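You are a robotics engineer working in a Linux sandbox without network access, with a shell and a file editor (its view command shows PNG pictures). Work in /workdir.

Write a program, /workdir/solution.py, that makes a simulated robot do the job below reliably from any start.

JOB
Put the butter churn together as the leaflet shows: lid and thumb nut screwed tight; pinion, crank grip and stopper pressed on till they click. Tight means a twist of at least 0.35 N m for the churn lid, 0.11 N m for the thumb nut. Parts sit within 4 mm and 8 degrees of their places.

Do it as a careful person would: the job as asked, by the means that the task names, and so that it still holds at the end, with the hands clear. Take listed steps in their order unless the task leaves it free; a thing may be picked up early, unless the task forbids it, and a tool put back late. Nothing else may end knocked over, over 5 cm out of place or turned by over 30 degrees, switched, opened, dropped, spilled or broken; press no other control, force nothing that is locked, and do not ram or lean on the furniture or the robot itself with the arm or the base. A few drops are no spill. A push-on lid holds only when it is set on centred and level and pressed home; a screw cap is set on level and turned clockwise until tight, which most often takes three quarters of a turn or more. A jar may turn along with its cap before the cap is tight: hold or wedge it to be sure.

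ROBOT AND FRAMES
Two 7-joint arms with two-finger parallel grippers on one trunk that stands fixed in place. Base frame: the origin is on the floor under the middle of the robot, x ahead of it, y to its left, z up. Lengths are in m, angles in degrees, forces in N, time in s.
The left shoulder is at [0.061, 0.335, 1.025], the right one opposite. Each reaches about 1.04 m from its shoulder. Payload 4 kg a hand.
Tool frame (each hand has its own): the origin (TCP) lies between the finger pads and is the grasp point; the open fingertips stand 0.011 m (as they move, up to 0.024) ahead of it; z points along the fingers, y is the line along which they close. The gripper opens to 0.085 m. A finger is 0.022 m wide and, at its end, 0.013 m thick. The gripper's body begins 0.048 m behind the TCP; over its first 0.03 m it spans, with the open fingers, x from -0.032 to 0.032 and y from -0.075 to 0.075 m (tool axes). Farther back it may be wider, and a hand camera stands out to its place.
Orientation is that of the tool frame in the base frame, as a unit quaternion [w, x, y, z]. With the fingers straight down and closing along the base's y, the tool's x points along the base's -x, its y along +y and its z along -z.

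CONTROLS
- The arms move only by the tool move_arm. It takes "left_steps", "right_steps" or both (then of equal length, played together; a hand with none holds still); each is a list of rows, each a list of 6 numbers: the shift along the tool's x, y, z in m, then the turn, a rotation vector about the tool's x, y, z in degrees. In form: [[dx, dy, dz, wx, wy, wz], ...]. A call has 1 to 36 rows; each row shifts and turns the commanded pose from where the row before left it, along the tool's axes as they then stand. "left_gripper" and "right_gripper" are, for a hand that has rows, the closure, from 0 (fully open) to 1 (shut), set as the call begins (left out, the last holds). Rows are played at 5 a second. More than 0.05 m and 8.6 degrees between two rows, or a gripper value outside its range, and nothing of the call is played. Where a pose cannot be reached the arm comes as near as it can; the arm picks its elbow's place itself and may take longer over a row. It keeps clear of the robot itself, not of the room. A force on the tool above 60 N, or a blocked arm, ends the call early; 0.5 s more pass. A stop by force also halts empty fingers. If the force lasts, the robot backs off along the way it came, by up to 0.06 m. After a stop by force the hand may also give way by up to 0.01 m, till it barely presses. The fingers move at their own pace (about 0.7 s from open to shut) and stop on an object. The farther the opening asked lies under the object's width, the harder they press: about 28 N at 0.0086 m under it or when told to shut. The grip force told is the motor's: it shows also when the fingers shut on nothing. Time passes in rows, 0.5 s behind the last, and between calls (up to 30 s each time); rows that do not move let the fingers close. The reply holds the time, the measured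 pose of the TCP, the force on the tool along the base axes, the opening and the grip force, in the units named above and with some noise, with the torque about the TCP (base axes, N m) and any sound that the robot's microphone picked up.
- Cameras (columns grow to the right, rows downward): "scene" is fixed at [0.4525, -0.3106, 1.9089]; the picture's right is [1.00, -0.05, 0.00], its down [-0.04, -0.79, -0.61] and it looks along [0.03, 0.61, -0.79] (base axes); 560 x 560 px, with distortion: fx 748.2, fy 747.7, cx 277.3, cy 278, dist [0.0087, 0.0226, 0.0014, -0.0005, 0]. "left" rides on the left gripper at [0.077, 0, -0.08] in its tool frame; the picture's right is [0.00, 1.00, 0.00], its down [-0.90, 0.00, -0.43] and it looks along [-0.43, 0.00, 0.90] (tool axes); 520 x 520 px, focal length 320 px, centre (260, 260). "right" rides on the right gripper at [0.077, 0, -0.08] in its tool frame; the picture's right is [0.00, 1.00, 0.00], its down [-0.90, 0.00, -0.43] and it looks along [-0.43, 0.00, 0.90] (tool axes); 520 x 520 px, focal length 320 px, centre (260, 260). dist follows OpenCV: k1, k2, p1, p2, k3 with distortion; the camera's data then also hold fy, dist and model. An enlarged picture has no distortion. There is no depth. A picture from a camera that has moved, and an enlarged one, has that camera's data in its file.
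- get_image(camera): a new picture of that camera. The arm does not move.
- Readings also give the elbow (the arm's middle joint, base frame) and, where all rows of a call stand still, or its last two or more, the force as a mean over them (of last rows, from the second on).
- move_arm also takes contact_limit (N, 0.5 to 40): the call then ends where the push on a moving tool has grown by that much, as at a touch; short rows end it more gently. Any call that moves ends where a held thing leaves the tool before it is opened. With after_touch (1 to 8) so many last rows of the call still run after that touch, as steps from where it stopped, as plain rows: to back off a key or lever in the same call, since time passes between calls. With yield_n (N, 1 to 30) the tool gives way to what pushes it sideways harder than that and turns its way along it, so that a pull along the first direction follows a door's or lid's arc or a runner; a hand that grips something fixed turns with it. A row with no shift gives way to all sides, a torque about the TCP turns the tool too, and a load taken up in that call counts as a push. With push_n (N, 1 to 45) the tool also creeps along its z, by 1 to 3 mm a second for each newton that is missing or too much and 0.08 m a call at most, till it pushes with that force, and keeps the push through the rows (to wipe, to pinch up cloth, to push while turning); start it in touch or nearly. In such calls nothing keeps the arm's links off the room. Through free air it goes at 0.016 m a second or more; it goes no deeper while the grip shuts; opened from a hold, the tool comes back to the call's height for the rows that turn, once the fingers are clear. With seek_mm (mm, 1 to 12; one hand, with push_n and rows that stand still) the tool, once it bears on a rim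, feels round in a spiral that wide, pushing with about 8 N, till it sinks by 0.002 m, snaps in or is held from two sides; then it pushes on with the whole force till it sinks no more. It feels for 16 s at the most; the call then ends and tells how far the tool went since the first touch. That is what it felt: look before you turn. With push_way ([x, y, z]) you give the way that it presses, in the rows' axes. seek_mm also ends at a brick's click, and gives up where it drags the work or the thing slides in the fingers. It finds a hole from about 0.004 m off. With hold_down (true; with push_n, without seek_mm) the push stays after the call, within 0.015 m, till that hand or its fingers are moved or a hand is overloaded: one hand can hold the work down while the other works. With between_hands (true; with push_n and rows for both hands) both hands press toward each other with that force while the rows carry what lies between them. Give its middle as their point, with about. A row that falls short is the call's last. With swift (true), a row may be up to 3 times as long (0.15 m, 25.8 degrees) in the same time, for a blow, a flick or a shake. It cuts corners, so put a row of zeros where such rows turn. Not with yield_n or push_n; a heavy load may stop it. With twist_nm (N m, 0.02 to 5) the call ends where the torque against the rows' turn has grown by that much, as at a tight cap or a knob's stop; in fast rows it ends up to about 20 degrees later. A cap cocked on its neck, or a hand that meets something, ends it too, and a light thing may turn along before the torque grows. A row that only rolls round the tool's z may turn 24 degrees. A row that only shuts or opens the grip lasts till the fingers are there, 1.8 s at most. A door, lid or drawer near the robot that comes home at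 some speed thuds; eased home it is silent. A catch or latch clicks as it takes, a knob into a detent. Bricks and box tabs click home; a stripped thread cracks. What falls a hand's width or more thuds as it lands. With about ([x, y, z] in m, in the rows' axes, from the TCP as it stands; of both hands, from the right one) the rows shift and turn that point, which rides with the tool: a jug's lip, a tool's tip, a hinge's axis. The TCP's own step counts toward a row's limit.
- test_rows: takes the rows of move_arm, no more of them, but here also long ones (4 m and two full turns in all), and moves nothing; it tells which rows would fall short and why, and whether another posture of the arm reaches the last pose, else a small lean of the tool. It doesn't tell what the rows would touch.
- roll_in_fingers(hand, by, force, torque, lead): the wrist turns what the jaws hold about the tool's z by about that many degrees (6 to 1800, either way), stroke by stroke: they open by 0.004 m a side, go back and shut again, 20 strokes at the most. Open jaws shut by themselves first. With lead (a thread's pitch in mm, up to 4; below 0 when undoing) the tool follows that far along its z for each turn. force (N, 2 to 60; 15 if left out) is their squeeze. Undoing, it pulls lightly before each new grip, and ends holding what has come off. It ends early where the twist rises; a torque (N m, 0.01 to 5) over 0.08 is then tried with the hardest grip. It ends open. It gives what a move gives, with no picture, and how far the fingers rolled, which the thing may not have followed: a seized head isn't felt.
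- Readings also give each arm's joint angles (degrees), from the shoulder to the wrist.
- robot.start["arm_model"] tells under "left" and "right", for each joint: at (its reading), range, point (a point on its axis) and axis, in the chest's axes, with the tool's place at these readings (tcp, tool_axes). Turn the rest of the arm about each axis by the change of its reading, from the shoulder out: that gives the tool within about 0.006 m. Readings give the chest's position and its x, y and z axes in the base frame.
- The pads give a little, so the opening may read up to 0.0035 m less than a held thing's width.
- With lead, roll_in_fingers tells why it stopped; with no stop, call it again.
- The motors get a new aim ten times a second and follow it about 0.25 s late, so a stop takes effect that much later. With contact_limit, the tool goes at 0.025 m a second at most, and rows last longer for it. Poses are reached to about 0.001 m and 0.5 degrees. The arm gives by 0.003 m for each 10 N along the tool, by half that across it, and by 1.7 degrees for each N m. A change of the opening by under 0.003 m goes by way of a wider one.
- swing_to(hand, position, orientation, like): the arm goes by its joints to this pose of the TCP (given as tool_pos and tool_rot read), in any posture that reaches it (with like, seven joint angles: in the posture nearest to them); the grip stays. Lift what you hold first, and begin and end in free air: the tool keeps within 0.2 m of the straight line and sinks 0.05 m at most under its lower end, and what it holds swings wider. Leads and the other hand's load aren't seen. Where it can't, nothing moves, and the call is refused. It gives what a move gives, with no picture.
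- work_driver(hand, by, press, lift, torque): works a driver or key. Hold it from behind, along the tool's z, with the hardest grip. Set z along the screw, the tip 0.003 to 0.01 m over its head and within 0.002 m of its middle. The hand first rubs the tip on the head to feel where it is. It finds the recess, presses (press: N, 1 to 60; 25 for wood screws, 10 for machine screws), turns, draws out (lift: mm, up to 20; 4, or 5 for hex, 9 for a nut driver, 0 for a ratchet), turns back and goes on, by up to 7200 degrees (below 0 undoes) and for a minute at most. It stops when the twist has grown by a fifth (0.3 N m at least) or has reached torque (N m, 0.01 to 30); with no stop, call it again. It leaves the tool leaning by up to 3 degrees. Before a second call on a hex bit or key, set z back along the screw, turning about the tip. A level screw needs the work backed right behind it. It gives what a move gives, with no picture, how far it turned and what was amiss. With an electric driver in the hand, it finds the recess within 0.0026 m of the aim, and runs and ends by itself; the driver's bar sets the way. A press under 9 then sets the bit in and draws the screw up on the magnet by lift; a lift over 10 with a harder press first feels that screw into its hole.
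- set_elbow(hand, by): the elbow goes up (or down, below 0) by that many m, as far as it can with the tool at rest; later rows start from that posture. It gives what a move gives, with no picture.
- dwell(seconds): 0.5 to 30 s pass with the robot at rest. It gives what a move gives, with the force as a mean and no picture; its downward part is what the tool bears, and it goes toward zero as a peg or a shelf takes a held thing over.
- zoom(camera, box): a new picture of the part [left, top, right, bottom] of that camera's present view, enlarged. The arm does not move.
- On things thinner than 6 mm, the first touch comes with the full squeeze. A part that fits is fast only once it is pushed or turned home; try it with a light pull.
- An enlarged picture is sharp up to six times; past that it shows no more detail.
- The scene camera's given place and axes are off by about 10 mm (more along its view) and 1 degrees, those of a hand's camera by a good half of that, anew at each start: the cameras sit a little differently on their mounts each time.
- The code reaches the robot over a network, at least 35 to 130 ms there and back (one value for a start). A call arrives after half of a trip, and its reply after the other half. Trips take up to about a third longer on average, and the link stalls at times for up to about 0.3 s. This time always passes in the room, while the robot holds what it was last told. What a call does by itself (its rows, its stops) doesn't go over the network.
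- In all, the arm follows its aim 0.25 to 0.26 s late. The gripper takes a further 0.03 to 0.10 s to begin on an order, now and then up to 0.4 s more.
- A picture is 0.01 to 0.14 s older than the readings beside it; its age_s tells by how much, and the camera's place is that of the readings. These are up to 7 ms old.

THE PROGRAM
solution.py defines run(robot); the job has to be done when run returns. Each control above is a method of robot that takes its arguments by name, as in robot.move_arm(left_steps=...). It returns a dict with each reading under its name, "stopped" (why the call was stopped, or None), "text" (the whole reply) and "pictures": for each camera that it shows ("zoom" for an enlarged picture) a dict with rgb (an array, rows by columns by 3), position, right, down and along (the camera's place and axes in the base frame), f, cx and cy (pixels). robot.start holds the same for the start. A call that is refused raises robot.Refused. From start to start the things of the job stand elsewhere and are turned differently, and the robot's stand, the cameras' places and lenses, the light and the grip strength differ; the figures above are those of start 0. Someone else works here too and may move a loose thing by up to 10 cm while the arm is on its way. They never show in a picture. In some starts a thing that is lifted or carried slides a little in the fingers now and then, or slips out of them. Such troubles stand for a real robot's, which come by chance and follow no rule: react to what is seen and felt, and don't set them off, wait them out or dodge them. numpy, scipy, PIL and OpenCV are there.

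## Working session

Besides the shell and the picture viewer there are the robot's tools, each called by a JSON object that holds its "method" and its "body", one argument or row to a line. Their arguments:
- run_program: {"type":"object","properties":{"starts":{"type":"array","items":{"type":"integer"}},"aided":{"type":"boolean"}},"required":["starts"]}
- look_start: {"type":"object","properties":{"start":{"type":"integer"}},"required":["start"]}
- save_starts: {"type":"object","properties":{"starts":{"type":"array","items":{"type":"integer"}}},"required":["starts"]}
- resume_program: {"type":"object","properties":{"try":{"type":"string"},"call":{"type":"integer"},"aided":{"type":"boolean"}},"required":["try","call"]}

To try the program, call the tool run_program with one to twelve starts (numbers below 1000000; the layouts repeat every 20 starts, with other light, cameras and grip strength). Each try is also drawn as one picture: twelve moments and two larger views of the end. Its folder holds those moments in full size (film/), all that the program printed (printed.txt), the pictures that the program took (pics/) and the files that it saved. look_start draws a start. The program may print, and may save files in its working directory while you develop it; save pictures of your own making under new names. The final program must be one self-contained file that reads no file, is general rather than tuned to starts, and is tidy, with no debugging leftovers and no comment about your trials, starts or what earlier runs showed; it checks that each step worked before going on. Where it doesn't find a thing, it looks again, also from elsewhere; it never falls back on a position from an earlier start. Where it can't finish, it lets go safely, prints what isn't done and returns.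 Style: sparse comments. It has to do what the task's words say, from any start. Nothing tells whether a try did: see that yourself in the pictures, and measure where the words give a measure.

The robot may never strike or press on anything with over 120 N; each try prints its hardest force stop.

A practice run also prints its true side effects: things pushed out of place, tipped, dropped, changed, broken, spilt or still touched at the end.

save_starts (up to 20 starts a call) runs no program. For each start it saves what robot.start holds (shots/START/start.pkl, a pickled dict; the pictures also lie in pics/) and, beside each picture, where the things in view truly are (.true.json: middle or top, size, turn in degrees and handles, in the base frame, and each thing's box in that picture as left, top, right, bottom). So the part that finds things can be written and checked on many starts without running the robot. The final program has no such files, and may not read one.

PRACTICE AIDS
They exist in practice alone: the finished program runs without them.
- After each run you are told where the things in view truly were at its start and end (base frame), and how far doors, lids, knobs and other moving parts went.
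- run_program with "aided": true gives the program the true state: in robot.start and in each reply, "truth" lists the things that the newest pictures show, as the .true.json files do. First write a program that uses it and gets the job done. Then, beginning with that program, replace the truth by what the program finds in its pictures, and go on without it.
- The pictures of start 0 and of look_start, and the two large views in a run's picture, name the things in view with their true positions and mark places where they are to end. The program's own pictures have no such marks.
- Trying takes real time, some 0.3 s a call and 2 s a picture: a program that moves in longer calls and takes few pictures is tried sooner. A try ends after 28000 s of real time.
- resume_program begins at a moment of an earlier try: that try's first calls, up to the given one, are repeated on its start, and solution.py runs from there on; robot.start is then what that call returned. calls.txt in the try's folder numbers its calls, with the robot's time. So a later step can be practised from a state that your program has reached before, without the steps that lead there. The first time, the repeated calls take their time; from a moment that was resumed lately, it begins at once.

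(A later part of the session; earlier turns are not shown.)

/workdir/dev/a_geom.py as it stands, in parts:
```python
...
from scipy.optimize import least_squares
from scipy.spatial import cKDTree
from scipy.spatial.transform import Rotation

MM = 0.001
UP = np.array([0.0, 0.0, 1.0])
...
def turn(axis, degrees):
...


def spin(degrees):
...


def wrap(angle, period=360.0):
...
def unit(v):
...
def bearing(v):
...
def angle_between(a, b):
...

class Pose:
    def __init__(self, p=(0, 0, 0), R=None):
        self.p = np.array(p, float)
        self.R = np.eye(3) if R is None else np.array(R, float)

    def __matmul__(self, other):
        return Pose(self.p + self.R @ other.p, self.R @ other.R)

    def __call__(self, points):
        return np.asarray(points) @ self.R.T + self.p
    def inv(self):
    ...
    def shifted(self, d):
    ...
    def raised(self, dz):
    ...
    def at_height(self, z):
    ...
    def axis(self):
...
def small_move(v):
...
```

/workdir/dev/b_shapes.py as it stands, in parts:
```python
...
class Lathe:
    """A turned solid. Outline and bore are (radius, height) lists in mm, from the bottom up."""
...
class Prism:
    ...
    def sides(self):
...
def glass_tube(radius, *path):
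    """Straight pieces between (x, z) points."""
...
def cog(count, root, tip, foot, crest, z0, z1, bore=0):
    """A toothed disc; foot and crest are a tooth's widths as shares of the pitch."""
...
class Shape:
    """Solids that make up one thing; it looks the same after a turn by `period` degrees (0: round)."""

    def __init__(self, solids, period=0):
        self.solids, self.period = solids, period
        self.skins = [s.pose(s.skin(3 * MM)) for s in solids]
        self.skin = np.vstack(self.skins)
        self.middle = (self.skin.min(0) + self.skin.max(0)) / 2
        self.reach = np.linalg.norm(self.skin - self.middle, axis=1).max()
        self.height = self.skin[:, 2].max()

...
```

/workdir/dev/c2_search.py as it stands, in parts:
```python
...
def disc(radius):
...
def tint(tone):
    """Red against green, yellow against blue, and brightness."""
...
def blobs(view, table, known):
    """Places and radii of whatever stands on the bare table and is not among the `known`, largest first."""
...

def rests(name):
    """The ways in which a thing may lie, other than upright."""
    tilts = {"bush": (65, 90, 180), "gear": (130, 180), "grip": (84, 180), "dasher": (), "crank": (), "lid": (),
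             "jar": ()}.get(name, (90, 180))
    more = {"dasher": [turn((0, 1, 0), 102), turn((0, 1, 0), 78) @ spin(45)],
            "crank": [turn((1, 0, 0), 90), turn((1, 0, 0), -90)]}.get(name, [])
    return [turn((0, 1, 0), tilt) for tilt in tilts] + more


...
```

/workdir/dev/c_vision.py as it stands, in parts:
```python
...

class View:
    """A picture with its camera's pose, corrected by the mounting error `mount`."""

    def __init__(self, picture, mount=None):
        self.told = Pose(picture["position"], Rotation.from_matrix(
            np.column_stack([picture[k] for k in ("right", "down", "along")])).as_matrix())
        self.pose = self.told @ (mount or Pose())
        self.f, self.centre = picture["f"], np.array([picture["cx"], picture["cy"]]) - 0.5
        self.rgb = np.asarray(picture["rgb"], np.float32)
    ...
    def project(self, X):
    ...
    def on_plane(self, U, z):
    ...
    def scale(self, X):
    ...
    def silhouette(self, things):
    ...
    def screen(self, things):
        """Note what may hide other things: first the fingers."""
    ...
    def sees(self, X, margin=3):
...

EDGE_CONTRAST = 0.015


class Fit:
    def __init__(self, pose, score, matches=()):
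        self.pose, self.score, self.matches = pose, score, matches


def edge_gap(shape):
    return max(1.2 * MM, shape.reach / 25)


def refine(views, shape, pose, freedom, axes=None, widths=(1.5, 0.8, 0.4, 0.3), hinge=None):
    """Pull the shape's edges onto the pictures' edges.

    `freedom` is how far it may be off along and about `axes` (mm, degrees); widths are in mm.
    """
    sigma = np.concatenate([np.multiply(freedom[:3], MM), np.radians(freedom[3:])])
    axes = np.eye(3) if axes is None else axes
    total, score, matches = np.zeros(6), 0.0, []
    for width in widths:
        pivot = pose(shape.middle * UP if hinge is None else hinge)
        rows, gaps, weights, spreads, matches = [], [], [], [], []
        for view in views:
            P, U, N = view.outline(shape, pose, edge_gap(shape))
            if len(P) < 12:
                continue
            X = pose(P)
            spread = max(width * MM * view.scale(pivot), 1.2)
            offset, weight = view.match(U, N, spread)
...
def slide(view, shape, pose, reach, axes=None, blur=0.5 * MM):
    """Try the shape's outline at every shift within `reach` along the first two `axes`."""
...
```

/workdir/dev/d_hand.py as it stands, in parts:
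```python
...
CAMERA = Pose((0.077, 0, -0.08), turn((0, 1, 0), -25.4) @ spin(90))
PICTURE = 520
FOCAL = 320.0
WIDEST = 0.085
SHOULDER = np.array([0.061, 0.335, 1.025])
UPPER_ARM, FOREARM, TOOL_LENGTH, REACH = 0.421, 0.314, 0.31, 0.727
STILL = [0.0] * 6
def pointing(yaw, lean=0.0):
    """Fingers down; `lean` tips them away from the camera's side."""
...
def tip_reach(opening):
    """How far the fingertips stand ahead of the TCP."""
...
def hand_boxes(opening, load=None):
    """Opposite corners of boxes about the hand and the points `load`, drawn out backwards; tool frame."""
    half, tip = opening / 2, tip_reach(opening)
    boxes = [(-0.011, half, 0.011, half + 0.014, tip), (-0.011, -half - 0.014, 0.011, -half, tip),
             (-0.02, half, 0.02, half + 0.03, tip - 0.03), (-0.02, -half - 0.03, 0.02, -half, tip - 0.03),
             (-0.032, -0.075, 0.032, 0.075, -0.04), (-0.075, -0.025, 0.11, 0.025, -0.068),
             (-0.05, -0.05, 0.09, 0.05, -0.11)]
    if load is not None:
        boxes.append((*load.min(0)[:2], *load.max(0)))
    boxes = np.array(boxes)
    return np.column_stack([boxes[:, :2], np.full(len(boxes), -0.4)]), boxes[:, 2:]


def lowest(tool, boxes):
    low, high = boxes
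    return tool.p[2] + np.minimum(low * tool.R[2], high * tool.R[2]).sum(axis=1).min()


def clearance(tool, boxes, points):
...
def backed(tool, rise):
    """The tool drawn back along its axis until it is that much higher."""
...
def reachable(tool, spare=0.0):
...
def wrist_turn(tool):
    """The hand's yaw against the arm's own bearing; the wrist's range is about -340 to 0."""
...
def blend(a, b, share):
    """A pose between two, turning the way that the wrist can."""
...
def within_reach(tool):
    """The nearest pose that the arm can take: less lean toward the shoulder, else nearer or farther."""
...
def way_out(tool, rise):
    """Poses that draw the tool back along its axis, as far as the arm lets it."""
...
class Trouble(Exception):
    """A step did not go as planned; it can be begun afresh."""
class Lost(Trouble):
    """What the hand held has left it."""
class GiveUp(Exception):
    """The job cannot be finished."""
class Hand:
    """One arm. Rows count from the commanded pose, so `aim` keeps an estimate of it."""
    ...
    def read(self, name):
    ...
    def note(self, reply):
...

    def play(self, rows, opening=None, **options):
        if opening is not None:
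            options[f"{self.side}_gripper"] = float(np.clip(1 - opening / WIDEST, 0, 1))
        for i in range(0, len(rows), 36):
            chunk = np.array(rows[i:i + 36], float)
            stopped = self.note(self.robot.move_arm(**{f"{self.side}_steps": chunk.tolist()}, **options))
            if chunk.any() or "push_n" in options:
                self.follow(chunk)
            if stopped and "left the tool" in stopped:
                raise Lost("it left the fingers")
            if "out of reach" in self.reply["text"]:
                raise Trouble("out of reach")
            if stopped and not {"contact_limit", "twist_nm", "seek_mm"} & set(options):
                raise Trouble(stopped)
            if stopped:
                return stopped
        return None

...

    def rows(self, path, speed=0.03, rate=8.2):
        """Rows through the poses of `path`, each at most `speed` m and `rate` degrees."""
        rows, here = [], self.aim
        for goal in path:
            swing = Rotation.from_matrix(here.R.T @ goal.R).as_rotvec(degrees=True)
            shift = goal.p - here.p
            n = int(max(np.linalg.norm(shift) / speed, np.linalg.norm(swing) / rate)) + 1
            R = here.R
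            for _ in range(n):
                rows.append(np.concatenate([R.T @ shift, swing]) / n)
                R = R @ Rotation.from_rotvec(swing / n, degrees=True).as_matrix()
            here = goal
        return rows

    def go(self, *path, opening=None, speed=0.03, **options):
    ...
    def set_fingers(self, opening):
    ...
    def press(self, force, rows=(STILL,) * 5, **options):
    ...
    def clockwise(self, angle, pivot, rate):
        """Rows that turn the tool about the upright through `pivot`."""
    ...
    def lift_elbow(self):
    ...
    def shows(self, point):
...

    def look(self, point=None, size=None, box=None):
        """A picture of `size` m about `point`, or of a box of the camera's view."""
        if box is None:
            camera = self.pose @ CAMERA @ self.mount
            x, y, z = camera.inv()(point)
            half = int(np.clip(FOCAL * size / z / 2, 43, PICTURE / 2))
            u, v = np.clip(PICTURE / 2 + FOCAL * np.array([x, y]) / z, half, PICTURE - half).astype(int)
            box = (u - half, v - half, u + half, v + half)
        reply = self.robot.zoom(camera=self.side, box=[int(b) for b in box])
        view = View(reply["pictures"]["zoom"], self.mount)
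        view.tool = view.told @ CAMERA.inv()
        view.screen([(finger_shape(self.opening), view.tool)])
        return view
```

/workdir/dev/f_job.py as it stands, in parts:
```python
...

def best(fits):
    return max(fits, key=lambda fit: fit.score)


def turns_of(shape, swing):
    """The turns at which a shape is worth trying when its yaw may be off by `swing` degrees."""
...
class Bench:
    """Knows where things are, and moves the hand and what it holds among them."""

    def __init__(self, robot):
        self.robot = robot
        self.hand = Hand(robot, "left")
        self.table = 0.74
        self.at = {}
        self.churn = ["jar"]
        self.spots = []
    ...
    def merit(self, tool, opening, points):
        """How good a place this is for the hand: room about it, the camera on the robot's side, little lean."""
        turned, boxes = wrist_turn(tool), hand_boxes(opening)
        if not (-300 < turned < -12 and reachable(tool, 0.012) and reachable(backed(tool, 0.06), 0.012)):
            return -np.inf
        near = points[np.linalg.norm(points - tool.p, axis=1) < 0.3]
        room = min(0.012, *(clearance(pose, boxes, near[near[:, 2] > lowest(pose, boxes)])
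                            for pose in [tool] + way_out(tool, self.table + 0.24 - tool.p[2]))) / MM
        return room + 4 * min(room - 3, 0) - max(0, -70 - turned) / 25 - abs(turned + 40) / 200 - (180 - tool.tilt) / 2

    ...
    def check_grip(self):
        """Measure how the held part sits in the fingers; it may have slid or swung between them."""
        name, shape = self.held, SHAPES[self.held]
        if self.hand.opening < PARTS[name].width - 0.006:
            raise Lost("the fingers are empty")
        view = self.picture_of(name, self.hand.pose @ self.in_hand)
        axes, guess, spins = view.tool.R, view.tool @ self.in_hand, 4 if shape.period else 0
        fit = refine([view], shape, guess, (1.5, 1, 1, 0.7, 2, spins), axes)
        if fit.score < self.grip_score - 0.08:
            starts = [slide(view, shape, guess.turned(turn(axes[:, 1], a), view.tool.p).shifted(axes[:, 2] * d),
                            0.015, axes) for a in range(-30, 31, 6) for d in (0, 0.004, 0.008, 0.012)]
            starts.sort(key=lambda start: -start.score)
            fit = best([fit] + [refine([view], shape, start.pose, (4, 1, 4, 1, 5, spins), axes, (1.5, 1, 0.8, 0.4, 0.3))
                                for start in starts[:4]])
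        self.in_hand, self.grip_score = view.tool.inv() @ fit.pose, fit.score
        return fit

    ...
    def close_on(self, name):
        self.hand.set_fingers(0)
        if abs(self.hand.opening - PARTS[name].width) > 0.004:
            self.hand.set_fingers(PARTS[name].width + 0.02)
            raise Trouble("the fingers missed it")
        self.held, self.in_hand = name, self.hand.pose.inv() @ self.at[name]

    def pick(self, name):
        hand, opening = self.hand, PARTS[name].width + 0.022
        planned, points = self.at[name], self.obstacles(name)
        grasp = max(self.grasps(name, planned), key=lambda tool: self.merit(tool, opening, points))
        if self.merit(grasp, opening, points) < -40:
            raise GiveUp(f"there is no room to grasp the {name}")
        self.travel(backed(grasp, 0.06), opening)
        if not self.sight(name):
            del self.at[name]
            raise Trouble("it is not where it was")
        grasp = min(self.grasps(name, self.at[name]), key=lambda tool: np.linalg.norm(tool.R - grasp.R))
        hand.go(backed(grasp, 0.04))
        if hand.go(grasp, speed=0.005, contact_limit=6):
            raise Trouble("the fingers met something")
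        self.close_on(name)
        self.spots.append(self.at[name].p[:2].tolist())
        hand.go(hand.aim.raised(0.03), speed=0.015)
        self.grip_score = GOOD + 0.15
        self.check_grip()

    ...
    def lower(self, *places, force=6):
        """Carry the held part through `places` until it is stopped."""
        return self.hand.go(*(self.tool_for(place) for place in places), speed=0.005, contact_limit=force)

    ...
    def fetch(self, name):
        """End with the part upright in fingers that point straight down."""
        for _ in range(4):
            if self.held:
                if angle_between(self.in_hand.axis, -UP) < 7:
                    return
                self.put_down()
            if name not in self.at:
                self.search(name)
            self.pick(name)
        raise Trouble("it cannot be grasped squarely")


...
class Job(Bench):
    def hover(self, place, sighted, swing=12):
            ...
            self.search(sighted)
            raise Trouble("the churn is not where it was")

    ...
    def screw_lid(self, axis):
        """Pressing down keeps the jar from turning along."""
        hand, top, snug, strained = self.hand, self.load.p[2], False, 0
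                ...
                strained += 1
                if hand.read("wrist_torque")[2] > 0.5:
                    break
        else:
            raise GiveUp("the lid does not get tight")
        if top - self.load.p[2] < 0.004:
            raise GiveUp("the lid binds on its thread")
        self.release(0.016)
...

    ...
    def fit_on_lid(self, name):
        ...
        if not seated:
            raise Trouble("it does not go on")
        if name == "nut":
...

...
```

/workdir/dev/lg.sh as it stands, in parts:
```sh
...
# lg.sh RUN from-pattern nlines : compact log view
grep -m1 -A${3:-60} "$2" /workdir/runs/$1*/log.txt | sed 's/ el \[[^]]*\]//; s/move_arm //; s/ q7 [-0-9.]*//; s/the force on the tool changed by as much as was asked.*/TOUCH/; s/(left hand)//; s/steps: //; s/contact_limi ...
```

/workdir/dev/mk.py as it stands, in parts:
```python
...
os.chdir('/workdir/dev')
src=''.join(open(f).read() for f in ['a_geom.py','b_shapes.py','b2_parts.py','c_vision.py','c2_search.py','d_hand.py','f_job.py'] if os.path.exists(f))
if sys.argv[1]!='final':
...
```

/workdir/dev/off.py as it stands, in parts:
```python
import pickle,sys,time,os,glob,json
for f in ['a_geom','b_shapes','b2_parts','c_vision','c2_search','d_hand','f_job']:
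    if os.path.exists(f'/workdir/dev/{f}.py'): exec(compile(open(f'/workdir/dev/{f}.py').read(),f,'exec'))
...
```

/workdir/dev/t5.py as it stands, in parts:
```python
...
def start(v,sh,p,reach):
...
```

```bash
cd /workdir && for s in 1 3 5; do awk '/> fit grip/{f=1} /MARK grip/{f=0} f' runs/020_start$s/log.txt | awk '/> slide_on/{f=1} f' | sed 's/ el \[[^]]*\]//; s/move_arm //; s/ q7 [-0-9.]*//; s/the force on the tool changed by as much as was asked.*heard/TOUCH heard/; s/(left hand)//; s/steps: //; s/contact_limit/cl/' | cut -c1-200 | grep -v "release\|sight_in_place grip"; done; grep -h "< sight_in_place\|> sight_in_place" runs/020_start[135]/log.txt | paste - - | awk '{print $3,$NF}' | sort | tr '\n' ' '; grep -h "< check_grip\|> pick" runs/020_start[135]/log.txt | awk '/pick/{n=$3} /check_grip/{print n,$8}' | sort | tr '\n' ' '
```

```text
 > slide_on (615.3,436.1,925.5 yaw 25.6 tilt 6.2) (617.2,435.0,945.4 yaw 25.6 tilt 6.2)
  #197 t498.2 {7} (622.2,430.1,1031.5 yaw -34.5 tilt 5.6) F [-0.9, 1.0, -0.1] Tz 0.01 w 0.0256
  #198 t500.0 {6} (621.7,431.1,998.3 yaw -34.5 tilt 5.6) F [-0.2, -0.6, -0.9] Tz -0.01 w 0.0256
  #199 t501.3 {9, cl: 6} (621.2,431.7,994.5 yaw -34.4 tilt 5.7) F [-0.8, 0.5, 2.3] Tz 0.0 w 0.0256 stopped in row 4 : the force on the tool changed by as much as was asked; the commanded pose now lies
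  #200 t502.9 {5, push_n: 7.0} (621.8,431.6,989.3 yaw -34.4 tilt 6.0) F [-1.9, 1.3, 0.1] Tz 0.01 w 0.0256
  #201 t504.9 {7, cl: 6} (621.9,432.2,974.8 yaw -34.5 tilt 5.6) F [-0.3, 0.5, 5.7] Tz -0.02 w 0.0256 heard: snap
  #202 t506.4 {5, push_n: 7.0} (621.8,432.3,974.7 yaw -34.5 tilt 5.4) F [0.3, 1.4, 6.7] Tz 0.03 w 0.0256
 < slide_on False 
  #203 t508.2 {1, gripper: 0.553} (621.6,432.3,975.3 yaw -34.5 tilt 5.3) F [-0.1, -1.2, -0.5] Tz 0.0 w 0.038
 #204 t510.0 {6} (621.1,432.4,1030.0 yaw -34.6 tilt 5.6) F [-0.3, 0.7, 0.5] Tz -0.03 w 0.038
 < sight_in_place Fit(613.3,437.1,925.7 yaw 25.7 tilt 5.7) s=0.59 
TRUTH churn jar [0.517, 0.507, 0.802] -28.0 tilt 0 [0.74, 0.865] [0.165, 0.112, 0.125]
TRUTH crank grip [0.616, 0.436, 0.951] 25.0 tilt 2 [0.928, 0.973] [0.026, 0.026, 0.044]
 > slide_on (570.5,400.1,925.5 yaw 43.6 tilt 6.6) (572.3,398.6,945.4 yaw 43.6 tilt 6.6)
  #180 t477.7 {9} (575.5,395.7,1030.9 yaw -58.2 tilt 6.2) F [0.2, -0.6, 0.0] Tz 0.0 w 0.0249
  #181 t479.5 {6} (576.3,394.8,997.3 yaw -58.2 tilt 6.2) F [0.1, -0.1, 0.6] Tz 0.0 w 0.0249
  #182 t480.8 {9, cl: 6} (575.8,395.7,993.7 yaw -58.2 tilt 6.3) F [-1.3, 2.0, 0.5] Tz 0.01 w 0.0249 stopped in row 3 : the force on the tool changed by as much as was asked; the commanded pose now lie
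  #183 t482.4 {5, push_n: 7.0} (575.8,395.3,986.2 yaw -58.2 tilt 6.3) F [-0.7, 2.2, 0.8] Tz 0.01 w 0.0249
  #184 t484.1 {6, cl: 6} (575.9,395.3,975.0 yaw -58.2 tilt 5.8) F [-1.5, 1.5, 1.5] Tz 0.01 w 0.0249 heard: snap stopped in row 6 : the force on the tool changed by as much as was asked; the commanded 
  #185 t485.7 {5, push_n: 7.0} (576.7,395.1,974.6 yaw -58.2 tilt 6.0) F [-1.2, 0.8, 6.8] Tz 0.02 w 0.0249
 < slide_on False 
  #186 t487.8 {1, gripper: 0.553} (576.3,395.4,975.1 yaw -58.2 tilt 5.6) F [0.1, 0.8, -0.1] Tz 0.01 w 0.0381
 #187 t489.6 {6} (577.2,395.7,1030.3 yaw -58.2 tilt 5.6) F [0.6, 1.0, -0.3] Tz -0.01 w 0.0381
 < sight_in_place Fit(570.6,400.3,926.6 yaw 43.7 tilt 5.4) s=0.71 
TRUTH churn jar [0.505, 0.502, 0.802] -51.0 tilt 0 [0.74, 0.865] [0.165, 0.112, 0.125]
TRUTH crank grip [0.572, 0.399, 0.951] 44.0 tilt 2 [0.928, 0.973] [0.026, 0.026, 0.044]
 > slide_on (677.9,455.3,927.1 yaw -42.3 tilt 4.7) (679.3,454.3,947.0 yaw -42.3 tilt 4.7)
  #183 t476.2 {7} (681.6,453.2,1034.0 yaw -132.3 tilt 5.0) F [0.3, 0.3, -0.3] Tz 0.0 w 0.0258
  #184 t477.9 {6} (681.5,453.2,1000.9 yaw -132.3 tilt 5.0) F [0.8, -0.7, -0.9] Tz -0.01 w 0.0258
  #185 t480.3 {9, cl: 6} (681.5,452.7,975.5 yaw -132.3 tilt 4.6) F [-0.3, -0.9, 4.7] Tz 0.04 w 0.0258 heard: snap
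  #186 t481.8 {5, push_n: 7.0} (681.5,452.7,975.2 yaw -132.4 tilt 4.5) F [0.8, -0.8, 7.2] Tz 0.02 w 0.0258
 < slide_on True 
  #187 t483.2 {1, gripper: 0.553} (681.3,452.7,974.4 yaw -132.3 tilt 4.6) F [-0.1, -0.4, -0.5] Tz 0.03 w 0.0383
 #188 t484.8 {5} (680.8,452.7,1029.4 yaw -132.3 tilt 4.7) F [0.2, 0.1, 0.3] Tz 0.0 w 0.0383
 < sight_in_place Fit(676.1,453.4,927.7 yaw -42.3 tilt 2.9) s=0.73 
TRUTH churn jar [0.579, 0.524, 0.802] -28.0 tilt 0 [0.74, 0.865] [0.165, 0.112, 0.125]
TRUTH crank grip [0.678, 0.453, 0.951] -42.0 tilt 2 [0.928, 0.973] [0.026, 0.026, 0.044]
bush s=0.90 bush s=0.92 bush s=0.92 crank s=0.46 crank s=0.58 crank s=0.63 crank s=0.68 crank s=0.72 crank s=0.73 gear s=0.85 gear s=0.87 gear s=0.87 grip s=0.59 grip s=0.71 grip s=0.73 nut s=0.84 nut s=0.86 nut s=0.91 pinion s=0.80 pinion s=0.81 pinion s=0.81 stopper s=0.84 stopper s=0.86 stopper s=0.89 bush s=0.81 bush s=0.81 bush s=0.84 bush s=0.84 bush s=0.85 bush s=0.85 bush s=0.86 bush s=0.87 crank s=0.67 crank s=0.67 crank s=0.68 crank s=0.69 crank s=0.71 crank s=0.72 dasher s=0.56 dasher s=0.59 dasher s=0.60 dasher s=0.62 dasher s=0.63 dasher s=0.63 gear s=0.78 gear s=0.82 gear s=0.82 gear s=0.83 gear s=0.86 gear s=0.89 grip s=0.60 grip s=0.62 grip s=0.62 grip s=0.63 grip s=0.64 grip s=0.65 grip s=0.65 grip s=0.65 grip s=0.65 grip s=0.67 lid s=0.59 lid s=0.59 lid s=0.60 lid s=0.60 lid s=0.61 lid s=0.61 nut s=0.81 nut s=0.85 nut s=0.85 nut s=0.86 nut s=0.87 nut s=0.89 pinion s=0.79 pinion s=0.80 pinion s=0.80 pinion s=0.80 pinion s=0.80 pinion s=0.83 stopper s=0.64 stopper s=0.73 stopper s=0.74 stopper s=0.74 stopper s=0.77 stopper s=0.80 
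```

```bash
cd /workdir && cp -r dev dev_old_ctx3 && python3 - <<'E'
import re
def sub(path, old, new):
    s=open(path).read(); assert s.count(old)==1,(path,old[:50],s.count(old)); open(path,'w').write(s.replace(old,new))
sub('dev/a_geom.py','from scipy.spatial import cKDTree\n','')
sub('dev/a_geom.py','''class Pose:
''','''def hinge_between(a, b):
    """The axis about which direction `a` turns toward `b`."""
    across = np.cross(a, b)
    return unit(across) if np.linalg.norm(across) > 1e-6 else np.array([1.0, 0, 0])


class Pose:
''')
sub('dev/b_shapes.py','''    def __init__(self, solids, period=0):
        self.solids, self.period = solids, period
''','''    def __init__(self, solids, period=0, middle=None):
        self.solids, self.period = solids, period
''')
sub('dev/b_shapes.py','''        self.middle = (self.skin.min(0) + self.skin.max(0)) / 2
''','''        self.middle = (self.skin.min(0) + self.skin.max(0)) / 2 if middle is None else np.multiply(middle, MM)
''')
sub('dev/c_vision.py','pose(shape.middle * UP if hinge is None else hinge)','pose(shape.middle if hinge is None else hinge)')
sub('dev/c_vision.py','''def edge_gap(shape):''','''def best(fits):
    return max(fits, key=lambda fit: fit.score)


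def edge_gap(shape):''')
sub('dev/c_vision.py','''EDGE_CONTRAST = 0.015


class Fit:''','''class Fit:''')
sub('dev/c_vision.py','''class View:''','''EDGE_CONTRAST = 0.015


class View:''')
E
cat > dev/b2_parts.py <<'E'
# ------------------------------------------------------------------- parts

SHAPES = {
    "jar": Shape([Lathe([(12.8, 5), (12.8, 30.4)], [(4.2, 5), (4.2, 26.1), (8.1, 30.4)]),
                  Lathe([(55.4, 72.4)], clear=True),
                  Lathe([(44.8, 125)], [(40.8, 125)], clear=True),
                  Lathe([(55.5, 3), (55.5, 92)], clear=True, smooth=True),
                  *glass_tube(7.2, (-60, 27), (-91, 27), (-100, 38), (-100, 74), (-91, 85), (-60, 85))],
                 360, middle=(0, 0, 64)),
    "block": Shape([Lathe([(27.9, 0), (27.9, 7.6), (15.9, 7.6), (15.9, 28)], [(4.5, 8), (4.5, 28)])]),
    "dasher": Shape([Lathe([(2.6, 0), (3.9, 1.5), (3.9, 160.7), (2.7, 162)])] + [
        box(62, 5.8, z, z + 24, R=spin(a)) for z, a in ((26, 0), (26, 90), (58, 45), (58, 135))], 90),
    "lid": Shape([Lathe([(50.1, 0), (50.1, 17.6), (15, 17.6), (15, 32.7)],
                        [(47, 0), (46, 14), (8.1, 14), (8.1, 31.3), (9.4, 32.7)]),
                  Lathe([(12, 17.6), (12, 28.7)], [(7.4, 17.6), (7.4, 27.3), (8.7, 28.7)], at=(-33, 0, 0)),
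                  Lathe([(10.9, 17.6), (10.9, 41.5), (4, 41.5), (4, 84), (3, 85)], at=(36.5, 0, 0)),
                  box(20, 21, 17.6, 32, at=(25, 0, 0))], 360),
    "bush": Shape([Lathe([(7.1, 0), (8.6, 1.5), (8.6, 12), (13.4, 12), (13.4, 20)], [(5.8, 0), (4.3, 1.5), (4.3, 20)])]),
    "pinion": Shape([Lathe([(9.35, 0), (9.35, 18.1), (8, 20)], [(5.7, 0), (4.1, 1.6), (4.1, 12)]),
                     *cog(10, 9.35, 11.1, 0.7, 0.24, 0, 8.1, bore=6)], 36),
    "gear": Shape([Lathe([(11, 8), (11, 25)], [(4.3, 8), (4.3, 25)]),
                   *cog(26, 24.7, 26.9, 0.79, 0.24, 0, 8, bore=4.3)], 360 / 26),
    "crank": Shape([Lathe([(11, 0), (11, 12)], [(5.3, 0), (4.2, 1), (4.2, 12)]),
                    Lathe([(10.9, 0), (10.9, 12), (4, 12), (4, 30.4), (2.4, 32)], at=(60, 0, 0)),
                    box(44, 13.4, 0.4, 11.4, at=(30, 0, 0))], 360),
    "nut": Shape([Lathe([(8.9, 0), (8.9, 8.9)], [(5.5, 0), (4, 1.5), (4, 8.9)]),
                  *cog(12, 12.85, 13.8, 0.98, 0.22, 8.9, 22)], 30),
    "grip": Shape([Lathe([(9.5, 0), (9.5, 21.7), (13, 29.1), (13, 38.5), (7.9, 44)], [(5.5, 0), (4.1, 1.5), (4.1, 20)])]),
    "stopper": Shape([Lathe([(5.9, 0), (7.3, 1.5), (7.3, 10), (10.45, 10), (10.45, 26), (8.8, 28)])]),
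}


class Part:
    """How a part is handled; lengths in mm, angles in degrees.

    hold:   the width between the pads, and the x and z of the fingertips on the upright part
    waist:  the same for the part that has fallen over, with the point that the pads are to cover
    slack:  how far it may sit askew and off centre in the fingers and still be fitted
    rights: the tilt from which it settles upright
    rests:  its other ways to lie, as turns about its own z and then about y
    """

    def __init__(self, hold, waist, slack, rights, rests):
        self.width, self.tips = hold[0] * MM, np.array([hold[1], 0, hold[2]]) * MM
        self.waist_width, self.waist = waist[0] * MM, np.array([waist[1], 0, waist[2]]) * MM
        self.skew, self.offset, self.rights = slack[0], slack[1] * MM, rights
        self.rests = [turn((0, 1, 0), tilt) @ spin(roll) for roll, tilt in rests]
        self.lying = rests[0][1]


PARTS = {
    "dasher": Part((8, 0, 130), (8, 0, 130), (58, 99), -1, [(0, 102), (45, 78)]),
    "lid": Part((30, 0, 20.5), (30, 0, 29), (5, 3), 40, [(0, 99)]),
    "bush": Part((26.8, 0, 13), (26.8, 0, 16), (20, 6), 12, [(0, 90), (0, 65), (0, 180)]),
    "pinion": Part((18.7, 0, 9.5), (18.7, 0, 14.5), (20, 6), 20, [(0, 90), (18, 90), (0, 180)]),
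    "gear": Part((22, 0, 11), (50, 0, 4), (20, 6), 56, [(0, 130), (0, 180)]),
    "crank": Part((14, 25, 2), (11, 30, 6), (10, 8), 44, [(90, 90), (-90, 90)]),
    "nut": Part((27.7, 0, 10), (27.7, 0, 15.5), (4, 1.8), 16, [(0, 90), (15, 90), (0, 180)]),
    "grip": Part((26, 0, 24), (26, 0, 33), (35, 6), 8, [(0, 84), (0, 180)]),
    "stopper": Part((21, 0, 12), (21, 0, 18), (20, 6), 8, [(0, 90), (0, 180)]),
}
ORDER = tuple(PARTS)
PRESSED, SCREWED = ("pinion", "grip", "stopper"), ("lid", "nut")
BLOCK_FOOT, LID_TIGHT, NUT_PITCH, NUT_TRAVEL = 8 * MM, 113 * MM, 1.25, 6.5 * MM

# What each part goes on, where it comes to rest in that thing's frame and how far it slides on (mm).
SEATS = {"dasher": ("jar", (0, 0, 6.5), 24), "lid": ("jar", (0, 0, 118.5), 36), "bush": ("lid", (0, 0, 20.7), 35),
         "pinion": ("lid", (0, 0, 41), 15), "gear": ("lid", (36.5, 0, 41), 44), "crank": ("lid", (36.5, 0, 66), 19),
         "nut": ("lid", (36.5, 0, 85), 0), "grip": ("crank", (60, 0, 12), 20), "stopper": ("lid", (-33, 0, 18.7), 10)}

# The radius of each thing's patch in a picture (mm), and the least and most of its `colour_of`.
LOOKS = {"jar": (66, (-0.1, -0.06, -9, -9), (0.02, 0.06, 9, 9)),
         "dasher": (34, (0.1, 0.18, -9, -9), (0.26, 0.42, 9, 9)),
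         "lid": (50, (-0.35, -0.9, -9, -9), (0.0, -0.25, 9, 9)),
         "bush": (17, (-0.05, -0.06, 0.05, -9), (0.06, 0.08, 9, 9)),
         "pinion": (15, (0.0, 0.05, -0.7, -9), (0.3, 1.0, 9, -0.3)),
         "gear": (29, (0.3, 0.0, -9, -9), (9, 0.9, 9, 9)),
         "crank": (15, (-0.06, -0.06, -9, -9), (0.07, 0.09, 9, 9)),
         "nut": (17, (-0.04, -0.06, -9, -9), (0.1, 0.1, -0.4, 9)),
         "grip": (17, (0.2, 0.26, -9, -9), (0.36, 0.46, -0.5, 9)),
         "stopper": (15, (0.08, 0.58, -0.4, -0.15), (0.32, 9, 9, 9))}


E
python3 - <<'E'
s=open('/workdir/dev/c2_search.py').read()
s=s[:s.index('def rests(name)')]
s+='''def spins(shape, pose, swing, blur):
    """The pose turned about the upright through its middle, by up to `swing` degrees either way."""
    period = shape.period if abs(pose.axis[2]) > 0.99 else 360
    if period == 0:
        return [pose]
    step = min(max(np.degrees(3 * blur / shape.reach), 2), period / 4)
    count = int(min(swing, period / 2) / step)
    return [pose.turned(spin(k * step), pose(shape.middle)) for k in range(-count, count + 1)]


def locate(view, shape, guesses, reach, freedom, swing=0):
    """The best fit within `reach` (m, sideways) and `swing` (degrees) of any of the guesses."""
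    blur = np.clip(reach / 16, 0.5 * MM, max(MM, shape.reach / 30))
    starts = [slide(view, shape, pose, reach, blur=blur) for guess in guesses
              for pose in spins(shape, guess, swing, blur)]
    starts.sort(key=lambda start: -start.score)
    widths = np.array([1.5, 1, 0.7, 0.4, 0.3]) * np.linspace(max(1, 1.3 * blur / MM), 1, 5)
    return best(refine([view], shape, start.pose, freedom, widths=widths) for start in starts[:4])


def resting(name, R, point, floor):
    """The thing with its middle over `point`, turned by R and lying on `floor`; the dasher stands in its block."""
    shape, lift = SHAPES[name], BLOCK_FOOT if name == "dasher" and R[2, 2] > 0.99 else 0
    return Pose((*(point - R @ shape.middle)[:2], floor + lift - (shape.skin @ R[2]).min()), R)


def identify(view, name, point, floor, fallen, freedom):
    """The best fit of a thing that rests near `point`, upright or, if it may have `fallen`, in any way."""
    shape = SHAPES[name]
    return best(locate(view, shape, [resting(name, R, point, floor)], 0.004 + 0.6 * shape.reach, freedom, 180)
                for R in [np.eye(3)] + (PARTS[name].rests if fallen else []))


def colour_of(view, name, pose):
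    """The thing's tint, and the tone of its darker reds, against what lies round it."""
    inside = cv2.erode(view.silhouette([(SHAPES[name], pose)]), disc(MM * view.scale(pose.p)))
    around = cv2.dilate(inside, disc(0.015 * view.scale(pose.p))) > inside
    if not (inside.any() and around.any()):
        return np.zeros(4)
    tone, ground = view.tone[inside > 0], np.median(view.tone[around], axis=0)
    return np.append(np.median(tint(tone), axis=0) - tint(ground), np.percentile(tone[:, 0], 10) - ground[0])


def likeness(view, name, fit):
    """The fit's score, less what is wrong with its colour and what is hidden of it."""
    shape, (_, least, most) = SHAPES[name], LOOKS[name]
    colour = colour_of(view, name, fit.pose)
    edges, _ = shape.edges(fit.pose.inv()(view.pose.p), 2 * edge_gap(shape))
    hidden = 1 - view.sees(fit.pose(edges)).mean()
    return fit.score - np.abs(colour - np.clip(colour, least, most)) @ [1.5, 1.5, 0.5, 0.7] - 0.7 * hidden


def solve_mount(sights, mount):
    """The camera's mounting error and the table's height, from fits of still things in many pictures."""
    names = sorted({name for name, _ in sights})
    places = [np.median([fit.pose.p for n, fit in sights if n == name], axis=0) for name in names]

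    def misfit(x):
        out = []
        for name, fit in sights:
            view, P, U, N, weight = fit.matches[0]
            view.pose = view.told @ mount @ small_move(x[:6])
            k = 7 + 2 * names.index(name)
            pose = Pose((*x[k:k + 2], x[6]), fit.pose.R)
            out.append(((view.project(pose(P)) - U) * N).sum(axis=1) * weight / view.scale(pose.p))
        return np.concatenate(out) / (0.2 * MM)

    x = np.concatenate([np.zeros(6), [np.median([p[2] for p in places])], *(p[:2] for p in places)])
    for loss in ("soft_l1", "cauchy"):
        x = least_squares(misfit, x, loss=loss, x_scale=1e-3, max_nfev=40).x
    misfit(x)
    return mount @ small_move(x[:6]), x[6], {name: x[7 + 2 * k:9 + 2 * k] for k, name in enumerate(names)}


'''
open('/workdir/dev/c2_search.py','w').write(s)

def sub(path, old, new):
    s=open(path).read(); assert s.count(old)==1,(path,old[:50],s.count(old)); open(path,'w').write(s.replace(old,new))
p='/workdir/dev/d_hand.py'; s=open(p).read()
a=s.index('    def play(self'); b=s.index('    def rows(self')
s=s[:a]+'''    def send(self, rows, **options):
        stopped = self.note(self.robot.move_arm(**{f"{self.side}_steps": np.array(rows).tolist()}, **options))
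        for row in rows:
            self.aim = self.aim @ small_move(np.concatenate([row[:3], np.radians(row[3:])]))
        return stopped or ("out of reach" if "out of reach" in self.reply["text"] else None)

    def play(self, rows, opening=None, **options):
        """Returns why the rows ended early, if that is a stop which `options` ask for."""
        grip = {} if opening is None else {f"{self.side}_gripper": float(np.clip(1 - opening / WIDEST, 0, 1))}
        stopped = None
        for i in range(0, len(rows), 36):
            stopped = stopped or self.send(rows[i:i + 36], **grip, **options)
        if np.any(rows) or options:
            for _ in range(3):
                if not stopped and not options and np.linalg.norm(self.aim.p - self.pose.p) > 2 * MM:
                    stopped = self.send([STILL] * 2)
            self.follow()
        if stopped:
            self.aim = self.pose
            if "left the tool" in stopped:
                raise Lost("it left the fingers")
            if stopped == "out of reach" or not {"contact_limit", "twist_nm", "seek_mm"} & set(options):
                raise Trouble(stopped)
        return stopped

    def follow(self):
        off = self.aim.inv() @ self.pose
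        error = np.concatenate([off.p, Rotation.from_matrix(off.R).as_rotvec()])
        large = np.abs(error) > np.repeat([2 * MM, np.radians(1.2)], 3)
        self.aim = self.aim @ small_move(error * np.where(large, 1, 0.25))

'''+s[b:]
a=s.index('    def look(self'); b=s.index('        reply = self.robot.zoom')
s=s[:a]+'''    def look(self, point=None, size=None):
        """A picture of `size` m about `point`, or of the camera's whole view."""
        box = (0, 0, PICTURE, PICTURE)
        if point is not None:
            x, y, z = (self.pose @ CAMERA @ self.mount).inv()(point)
            z = max(z, 0.01)
            half = int(np.clip(FOCAL * size / z / 2, 43, PICTURE / 2))
            u, v = np.clip(PICTURE / 2 + FOCAL * np.array([x, y]) / z, half, PICTURE - half).astype(int)
            box = (u - half, v - half, u + half, v + half)
'''+s[b:]
open(p,'w').write(s)
sub(p,'''    """Opposite corners of boxes about the hand and the points `load`, drawn out backwards; tool frame."""''','''    """Opposite corners of boxes about the pads, the rest of the hand and the points `load`; tool frame."""''')
sub(p,'''    if load is not None:
        boxes.append((*load.min(0)[:2], *load.max(0)))
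    boxes = np.array(boxes)
    return np.column_stack([boxes[:, :2], np.full(len(boxes), -0.4)]), boxes[:, 2:]


def lowest(tool, boxes):
    low, high = boxes
    return''','''    boxes = [[(x0, y0, -0.4), (x1, y1, z1)] for x0, y0, x1, y1, z1 in boxes]
    if load is not None:
        boxes.append([load.min(0), load.max(0)])
    return np.array(boxes)


def lowest(tool, boxes):
    low, high = boxes[:, 0], boxes[:, 1]
    return''')
sub(p,'''    low, high = boxes
    P = tool''','''    low, high = boxes[:, 0], boxes[:, 1]
    P = tool''')
E
cat > dev/f_bench.py <<'E'
# --------------------------------------------------------------- the bench

GOOD, SURE, POOR = 0.42, 0.52, 0.35
ON_TABLE, ROUGHLY = (3, 3, 0.05, 0, 0, 6), (4, 4, 2, 1, 1, 8)
LOOKOUTS = [Pose(p, pointing(yaw)) for p, yaw in (((0.40, 0.58, 1.08), 0), ((0.60, 0.36, 1.07), -20),
                                                  ((0.62, 0.40, 1.06), -135), ((0.44, 0.60, 1.08), -135))]
CALIBRATION = [Pose(p, pointing(yaw, lean)) for p, yaw, lean in (
    ((0.42, 0.50, 1.00), -20, 15), ((0.42, 0.50, 0.98), -90, -22), ((0.42, 0.47, 1.00), -170, 0),
    ((0.52, 0.40, 0.98), -100, 0), ((0.38, 0.58, 1.06), -10, 0))]


def outline_of(points):
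    return cv2.convexHull(np.float32(points)[:, :2].copy())


def depth_in(outline, point):
    return cv2.pointPolygonTest(outline, (float(point[0]), float(point[1])), True)


def above(point, height, yaw=-20):
    """Fingers down, with the camera a little on the robot's side of `point`."""
    R = pointing(bearing(point - SHOULDER) + yaw)
    return within_reach(Pose((*point[:2], height), R).shifted(-0.02 * R[:, 0]))


class Bench:
    """Knows where things are, and moves the hand and what it holds among them."""

    def __init__(self, robot):
        self.robot = robot
        self.hand = Hand(robot, "left")
        self.table = 0.74
        self.at, self.last_seen, self.views = {}, {}, {}
        self.churn, self.fallen = ["jar"], set()
        self.first_places, self.mistaken, self.awkward = [], [], []
        self.held, self.in_hand, self.grip_score = None, None, 0.0

    def middle(self, name):
        return self.at[name](SHAPES[name].middle)

    def put(self, name, pose):
        """Note where a thing is; the churn moves as one, and the block with the dasher that stands in it."""
        if name in ("jar", "lid") and name in self.churn and name in self.at:
            move = pose @ self.at[name].inv()
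            self.at.update({other: move @ self.at[other] for other in self.churn})
        if name == "dasher" and name not in self.fallen:
            self.at["block"] = Pose(pose.p).at_height(self.table)
        self.at[name] = pose

    def forget(self, name):
        self.last_seen[name] = self.middle(name)
        if name not in self.churn:
            del self.at[name]

    # ---- moving about

    def obstacles(self, *but):
        return np.vstack([np.zeros((1, 3))] + [pose(SHAPES[name].skin) for name, pose in self.at.items()
                                               if name not in but and name != self.held])

    def route(self, goal, opening):
        """Rise only as far as the things on the way ask: a load plumb, an empty hand along its axis."""
        here, points = self.hand.aim, self.obstacles()
        boxes = hand_boxes(max(opening or 0, self.hand.opening),
                           self.in_hand(SHAPES[self.held].skin) if self.held else None)
        floor = self.table + 0.012 + max(SHAPES[name].height for name in SHAPES if name not in self.at or name == "grip")
        points = points[points[:, 2] > floor - 0.02]

        def lifted(tool, z):
            return within_reach(tool.at_height(z) if self.held else backed(tool, z - tool.p[2]))

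        def free_height(tool, keep):
            z = tool.p[2] + max(floor - lowest(tool, boxes), 0 if keep else -1)
            while z < self.table + 0.45 and clearance(lifted(tool, z), boxes, points) < 0.02:
                z += 0.015
            return z

        def column(tool, z):
            return [lifted(tool, h) for h in np.arange(tool.p[2] + 0.05, z - 0.01, 0.05)]

        count = 2 + int(np.linalg.norm((goal.p - here.p)[:2]) / 0.03
                        + (abs(wrist_turn(goal) - wrist_turn(here)) + angle_between(goal.axis, here.axis)) / 15)
        steps = np.arange(count)
        tools = [blend(here, goal, k / (count - 1)) for k in steps]
        heights = np.array([free_height(tool, not self.held or k in (0, count - 1)) for k, tool in enumerate(tools)])
        heights = (heights - 0.045 * np.abs(steps[:, None] - steps)).max(axis=1)
        path = [lifted(tool, z) for tool, z in zip(tools, heights)]
        return column(here, heights[0]) + path + column(goal, heights[-1])[::-1] + [goal]

    def travel(self, goal, opening=None):
        self.hand.go(*self.route(goal, opening), opening=opening)

    def merit(self, tool, opening, points):
        """How good a place this is for the hand: room about it, the camera on the robot's side, little lean."""
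        turned, boxes = wrist_turn(tool), hand_boxes(opening)
        if not (-300 < turned < -12 and reachable(tool, 0.012) and reachable(backed(tool, 0.06), 0.012)):
            return -np.inf
        area = outline_of(self.first_places + [SHOULDER])
        if depth_in(area, tool.p - TOOL_LENGTH * tool.axis) < min(depth_in(area, tool.p), 0) - 0.05:
            return -np.inf
        near = points[np.linalg.norm(points - tool.p, axis=1) < 0.35]
        room = min(0.012, *(clearance(pose, boxes, near[near[:, 2] > lowest(pose, boxes)])
                            for pose in [tool] + way_out(tool, self.table + 0.24 - tool.p[2]))) / MM
        failures = sum(np.linalg.norm(tool.p - other.p) < 0.015 and np.linalg.norm(tool.R - other.R) < 0.5
                       for other in self.awkward)
        return (room + 4 * min(room - 3, 0) - max(0, -70 - turned) / 25 - abs(turned + 40) / 200
                - (180 - tool.tilt) / 20 - 8 * failures)

    def choose(self, options, opening, points):
        """The best of the (cost, tool, ...) options for the hand."""
        top, chosen = -np.inf, None
        for option in sorted(options, key=lambda option: option[0]):
            if 12 - option[0] < top:
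                break
            value = self.merit(option[1], opening, points) - option[0]
            if value > top:
                top, chosen = value, option
        if chosen is None:
            raise GiveUp("the arm cannot get there")
        return chosen[1:]

    # ---- looking

    def things(self, view, but):
        return [(SHAPES[name], view.tool @ self.in_hand if name == self.held else pose)
                for name, pose in self.at.items() if name not in but]

    def picture_of(self, name, pose=None):
        pose = pose or self.at[name]
        view = self.hand.look(pose(SHAPES[name].middle), 2 * SHAPES[name].reach + 0.035)
        view.screen(view.screens + self.things(view, [name]))
        return view

    def sight(self, name):
        """Find a loose part afresh from close by."""
        view, shape, pose = self.picture_of(name), SHAPES[name], self.at[name]
        if pose(shape.skin)[:, 2].min() < self.table + 0.012:
            fit = identify(view, name, self.middle(name), self.table, name in self.fallen, ON_TABLE)
        else:
            fit = locate(view, shape, [pose], 0.006, (2, 2, 2, 2, 2, 6), 10)
        if fit.score < GOOD:
            self.mistaken.append((name, self.middle(name)))
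            self.forget(name)
            raise Trouble("it is not where it was")
        self.put(name, fit.pose)

    def scan(self, lookout, names):
        """Whatever may be one of `names` in the view from there, as (likeness, name, pose, view)."""
        self.travel(lookout, None if self.held else WIDEST)
        wide = self.hand.look()
        known = self.things(wide, names + self.churn * (names[0] in self.churn))
        for point, radius in blobs(wide, self.table, known):
            likely = [name for name in names if 0.4 < radius / (LOOKS[name][0] * MM) < 1.6]
            if not likely:
                continue
            view = self.hand.look(point, 0.1 + 3.5 * radius)
            view.screen(view.screens + known)
            for name in likely:
                mounted = name == "lid" and name in self.churn
                fit = identify(view, name, view.on_plane(view.project(point), self.table + 0.1) if mounted else point,
                               self.table + LID_TIGHT * mounted, name in self.fallen and not mounted, ROUGHLY)
                middle = fit.pose(SHAPES[name].middle)
                doubts = sum(other == name and np.linalg.norm(middle - p) < 0.01 for other, p in self.mistaken)
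                yield likeness(view, name, fit) - 0.05 * doubts, name, fit.pose, view

    def search(self, *names):
        """Look for things from one place after another, until each is surely recognised."""
        lookouts, seen, found = LOOKOUTS, [], {}
        if names[0] in self.last_seen:
            point = self.last_seen[names[0]]
            lookouts = [above(point, self.table + 0.31)] + sorted(LOOKOUTS, key=lambda t: np.linalg.norm(t.p - point))
        for lookout in lookouts:
            unsure = [name for name in names if found.get(name, 0) < SURE]
            if not unsure:
                break
            seen += self.scan(lookout, unsure)
            found = {}
            for name in set(names) - set(self.churn):
                self.at.pop(name, None)
            for score, name, pose, view in sorted(seen, key=lambda entry: -entry[0]):
                middle = pose(SHAPES[name].middle)
                if score > POOR and name not in found and all(
                        np.linalg.norm(middle - self.middle(other)) > 0.015 for other in found):
                    found[name], self.views[name] = score, view
                    self.put(name, pose)
        return [name for name in names if name not in found]

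    def survey(self):
        missing = self.search("jar", *ORDER)
        missing = missing and self.search(*missing)
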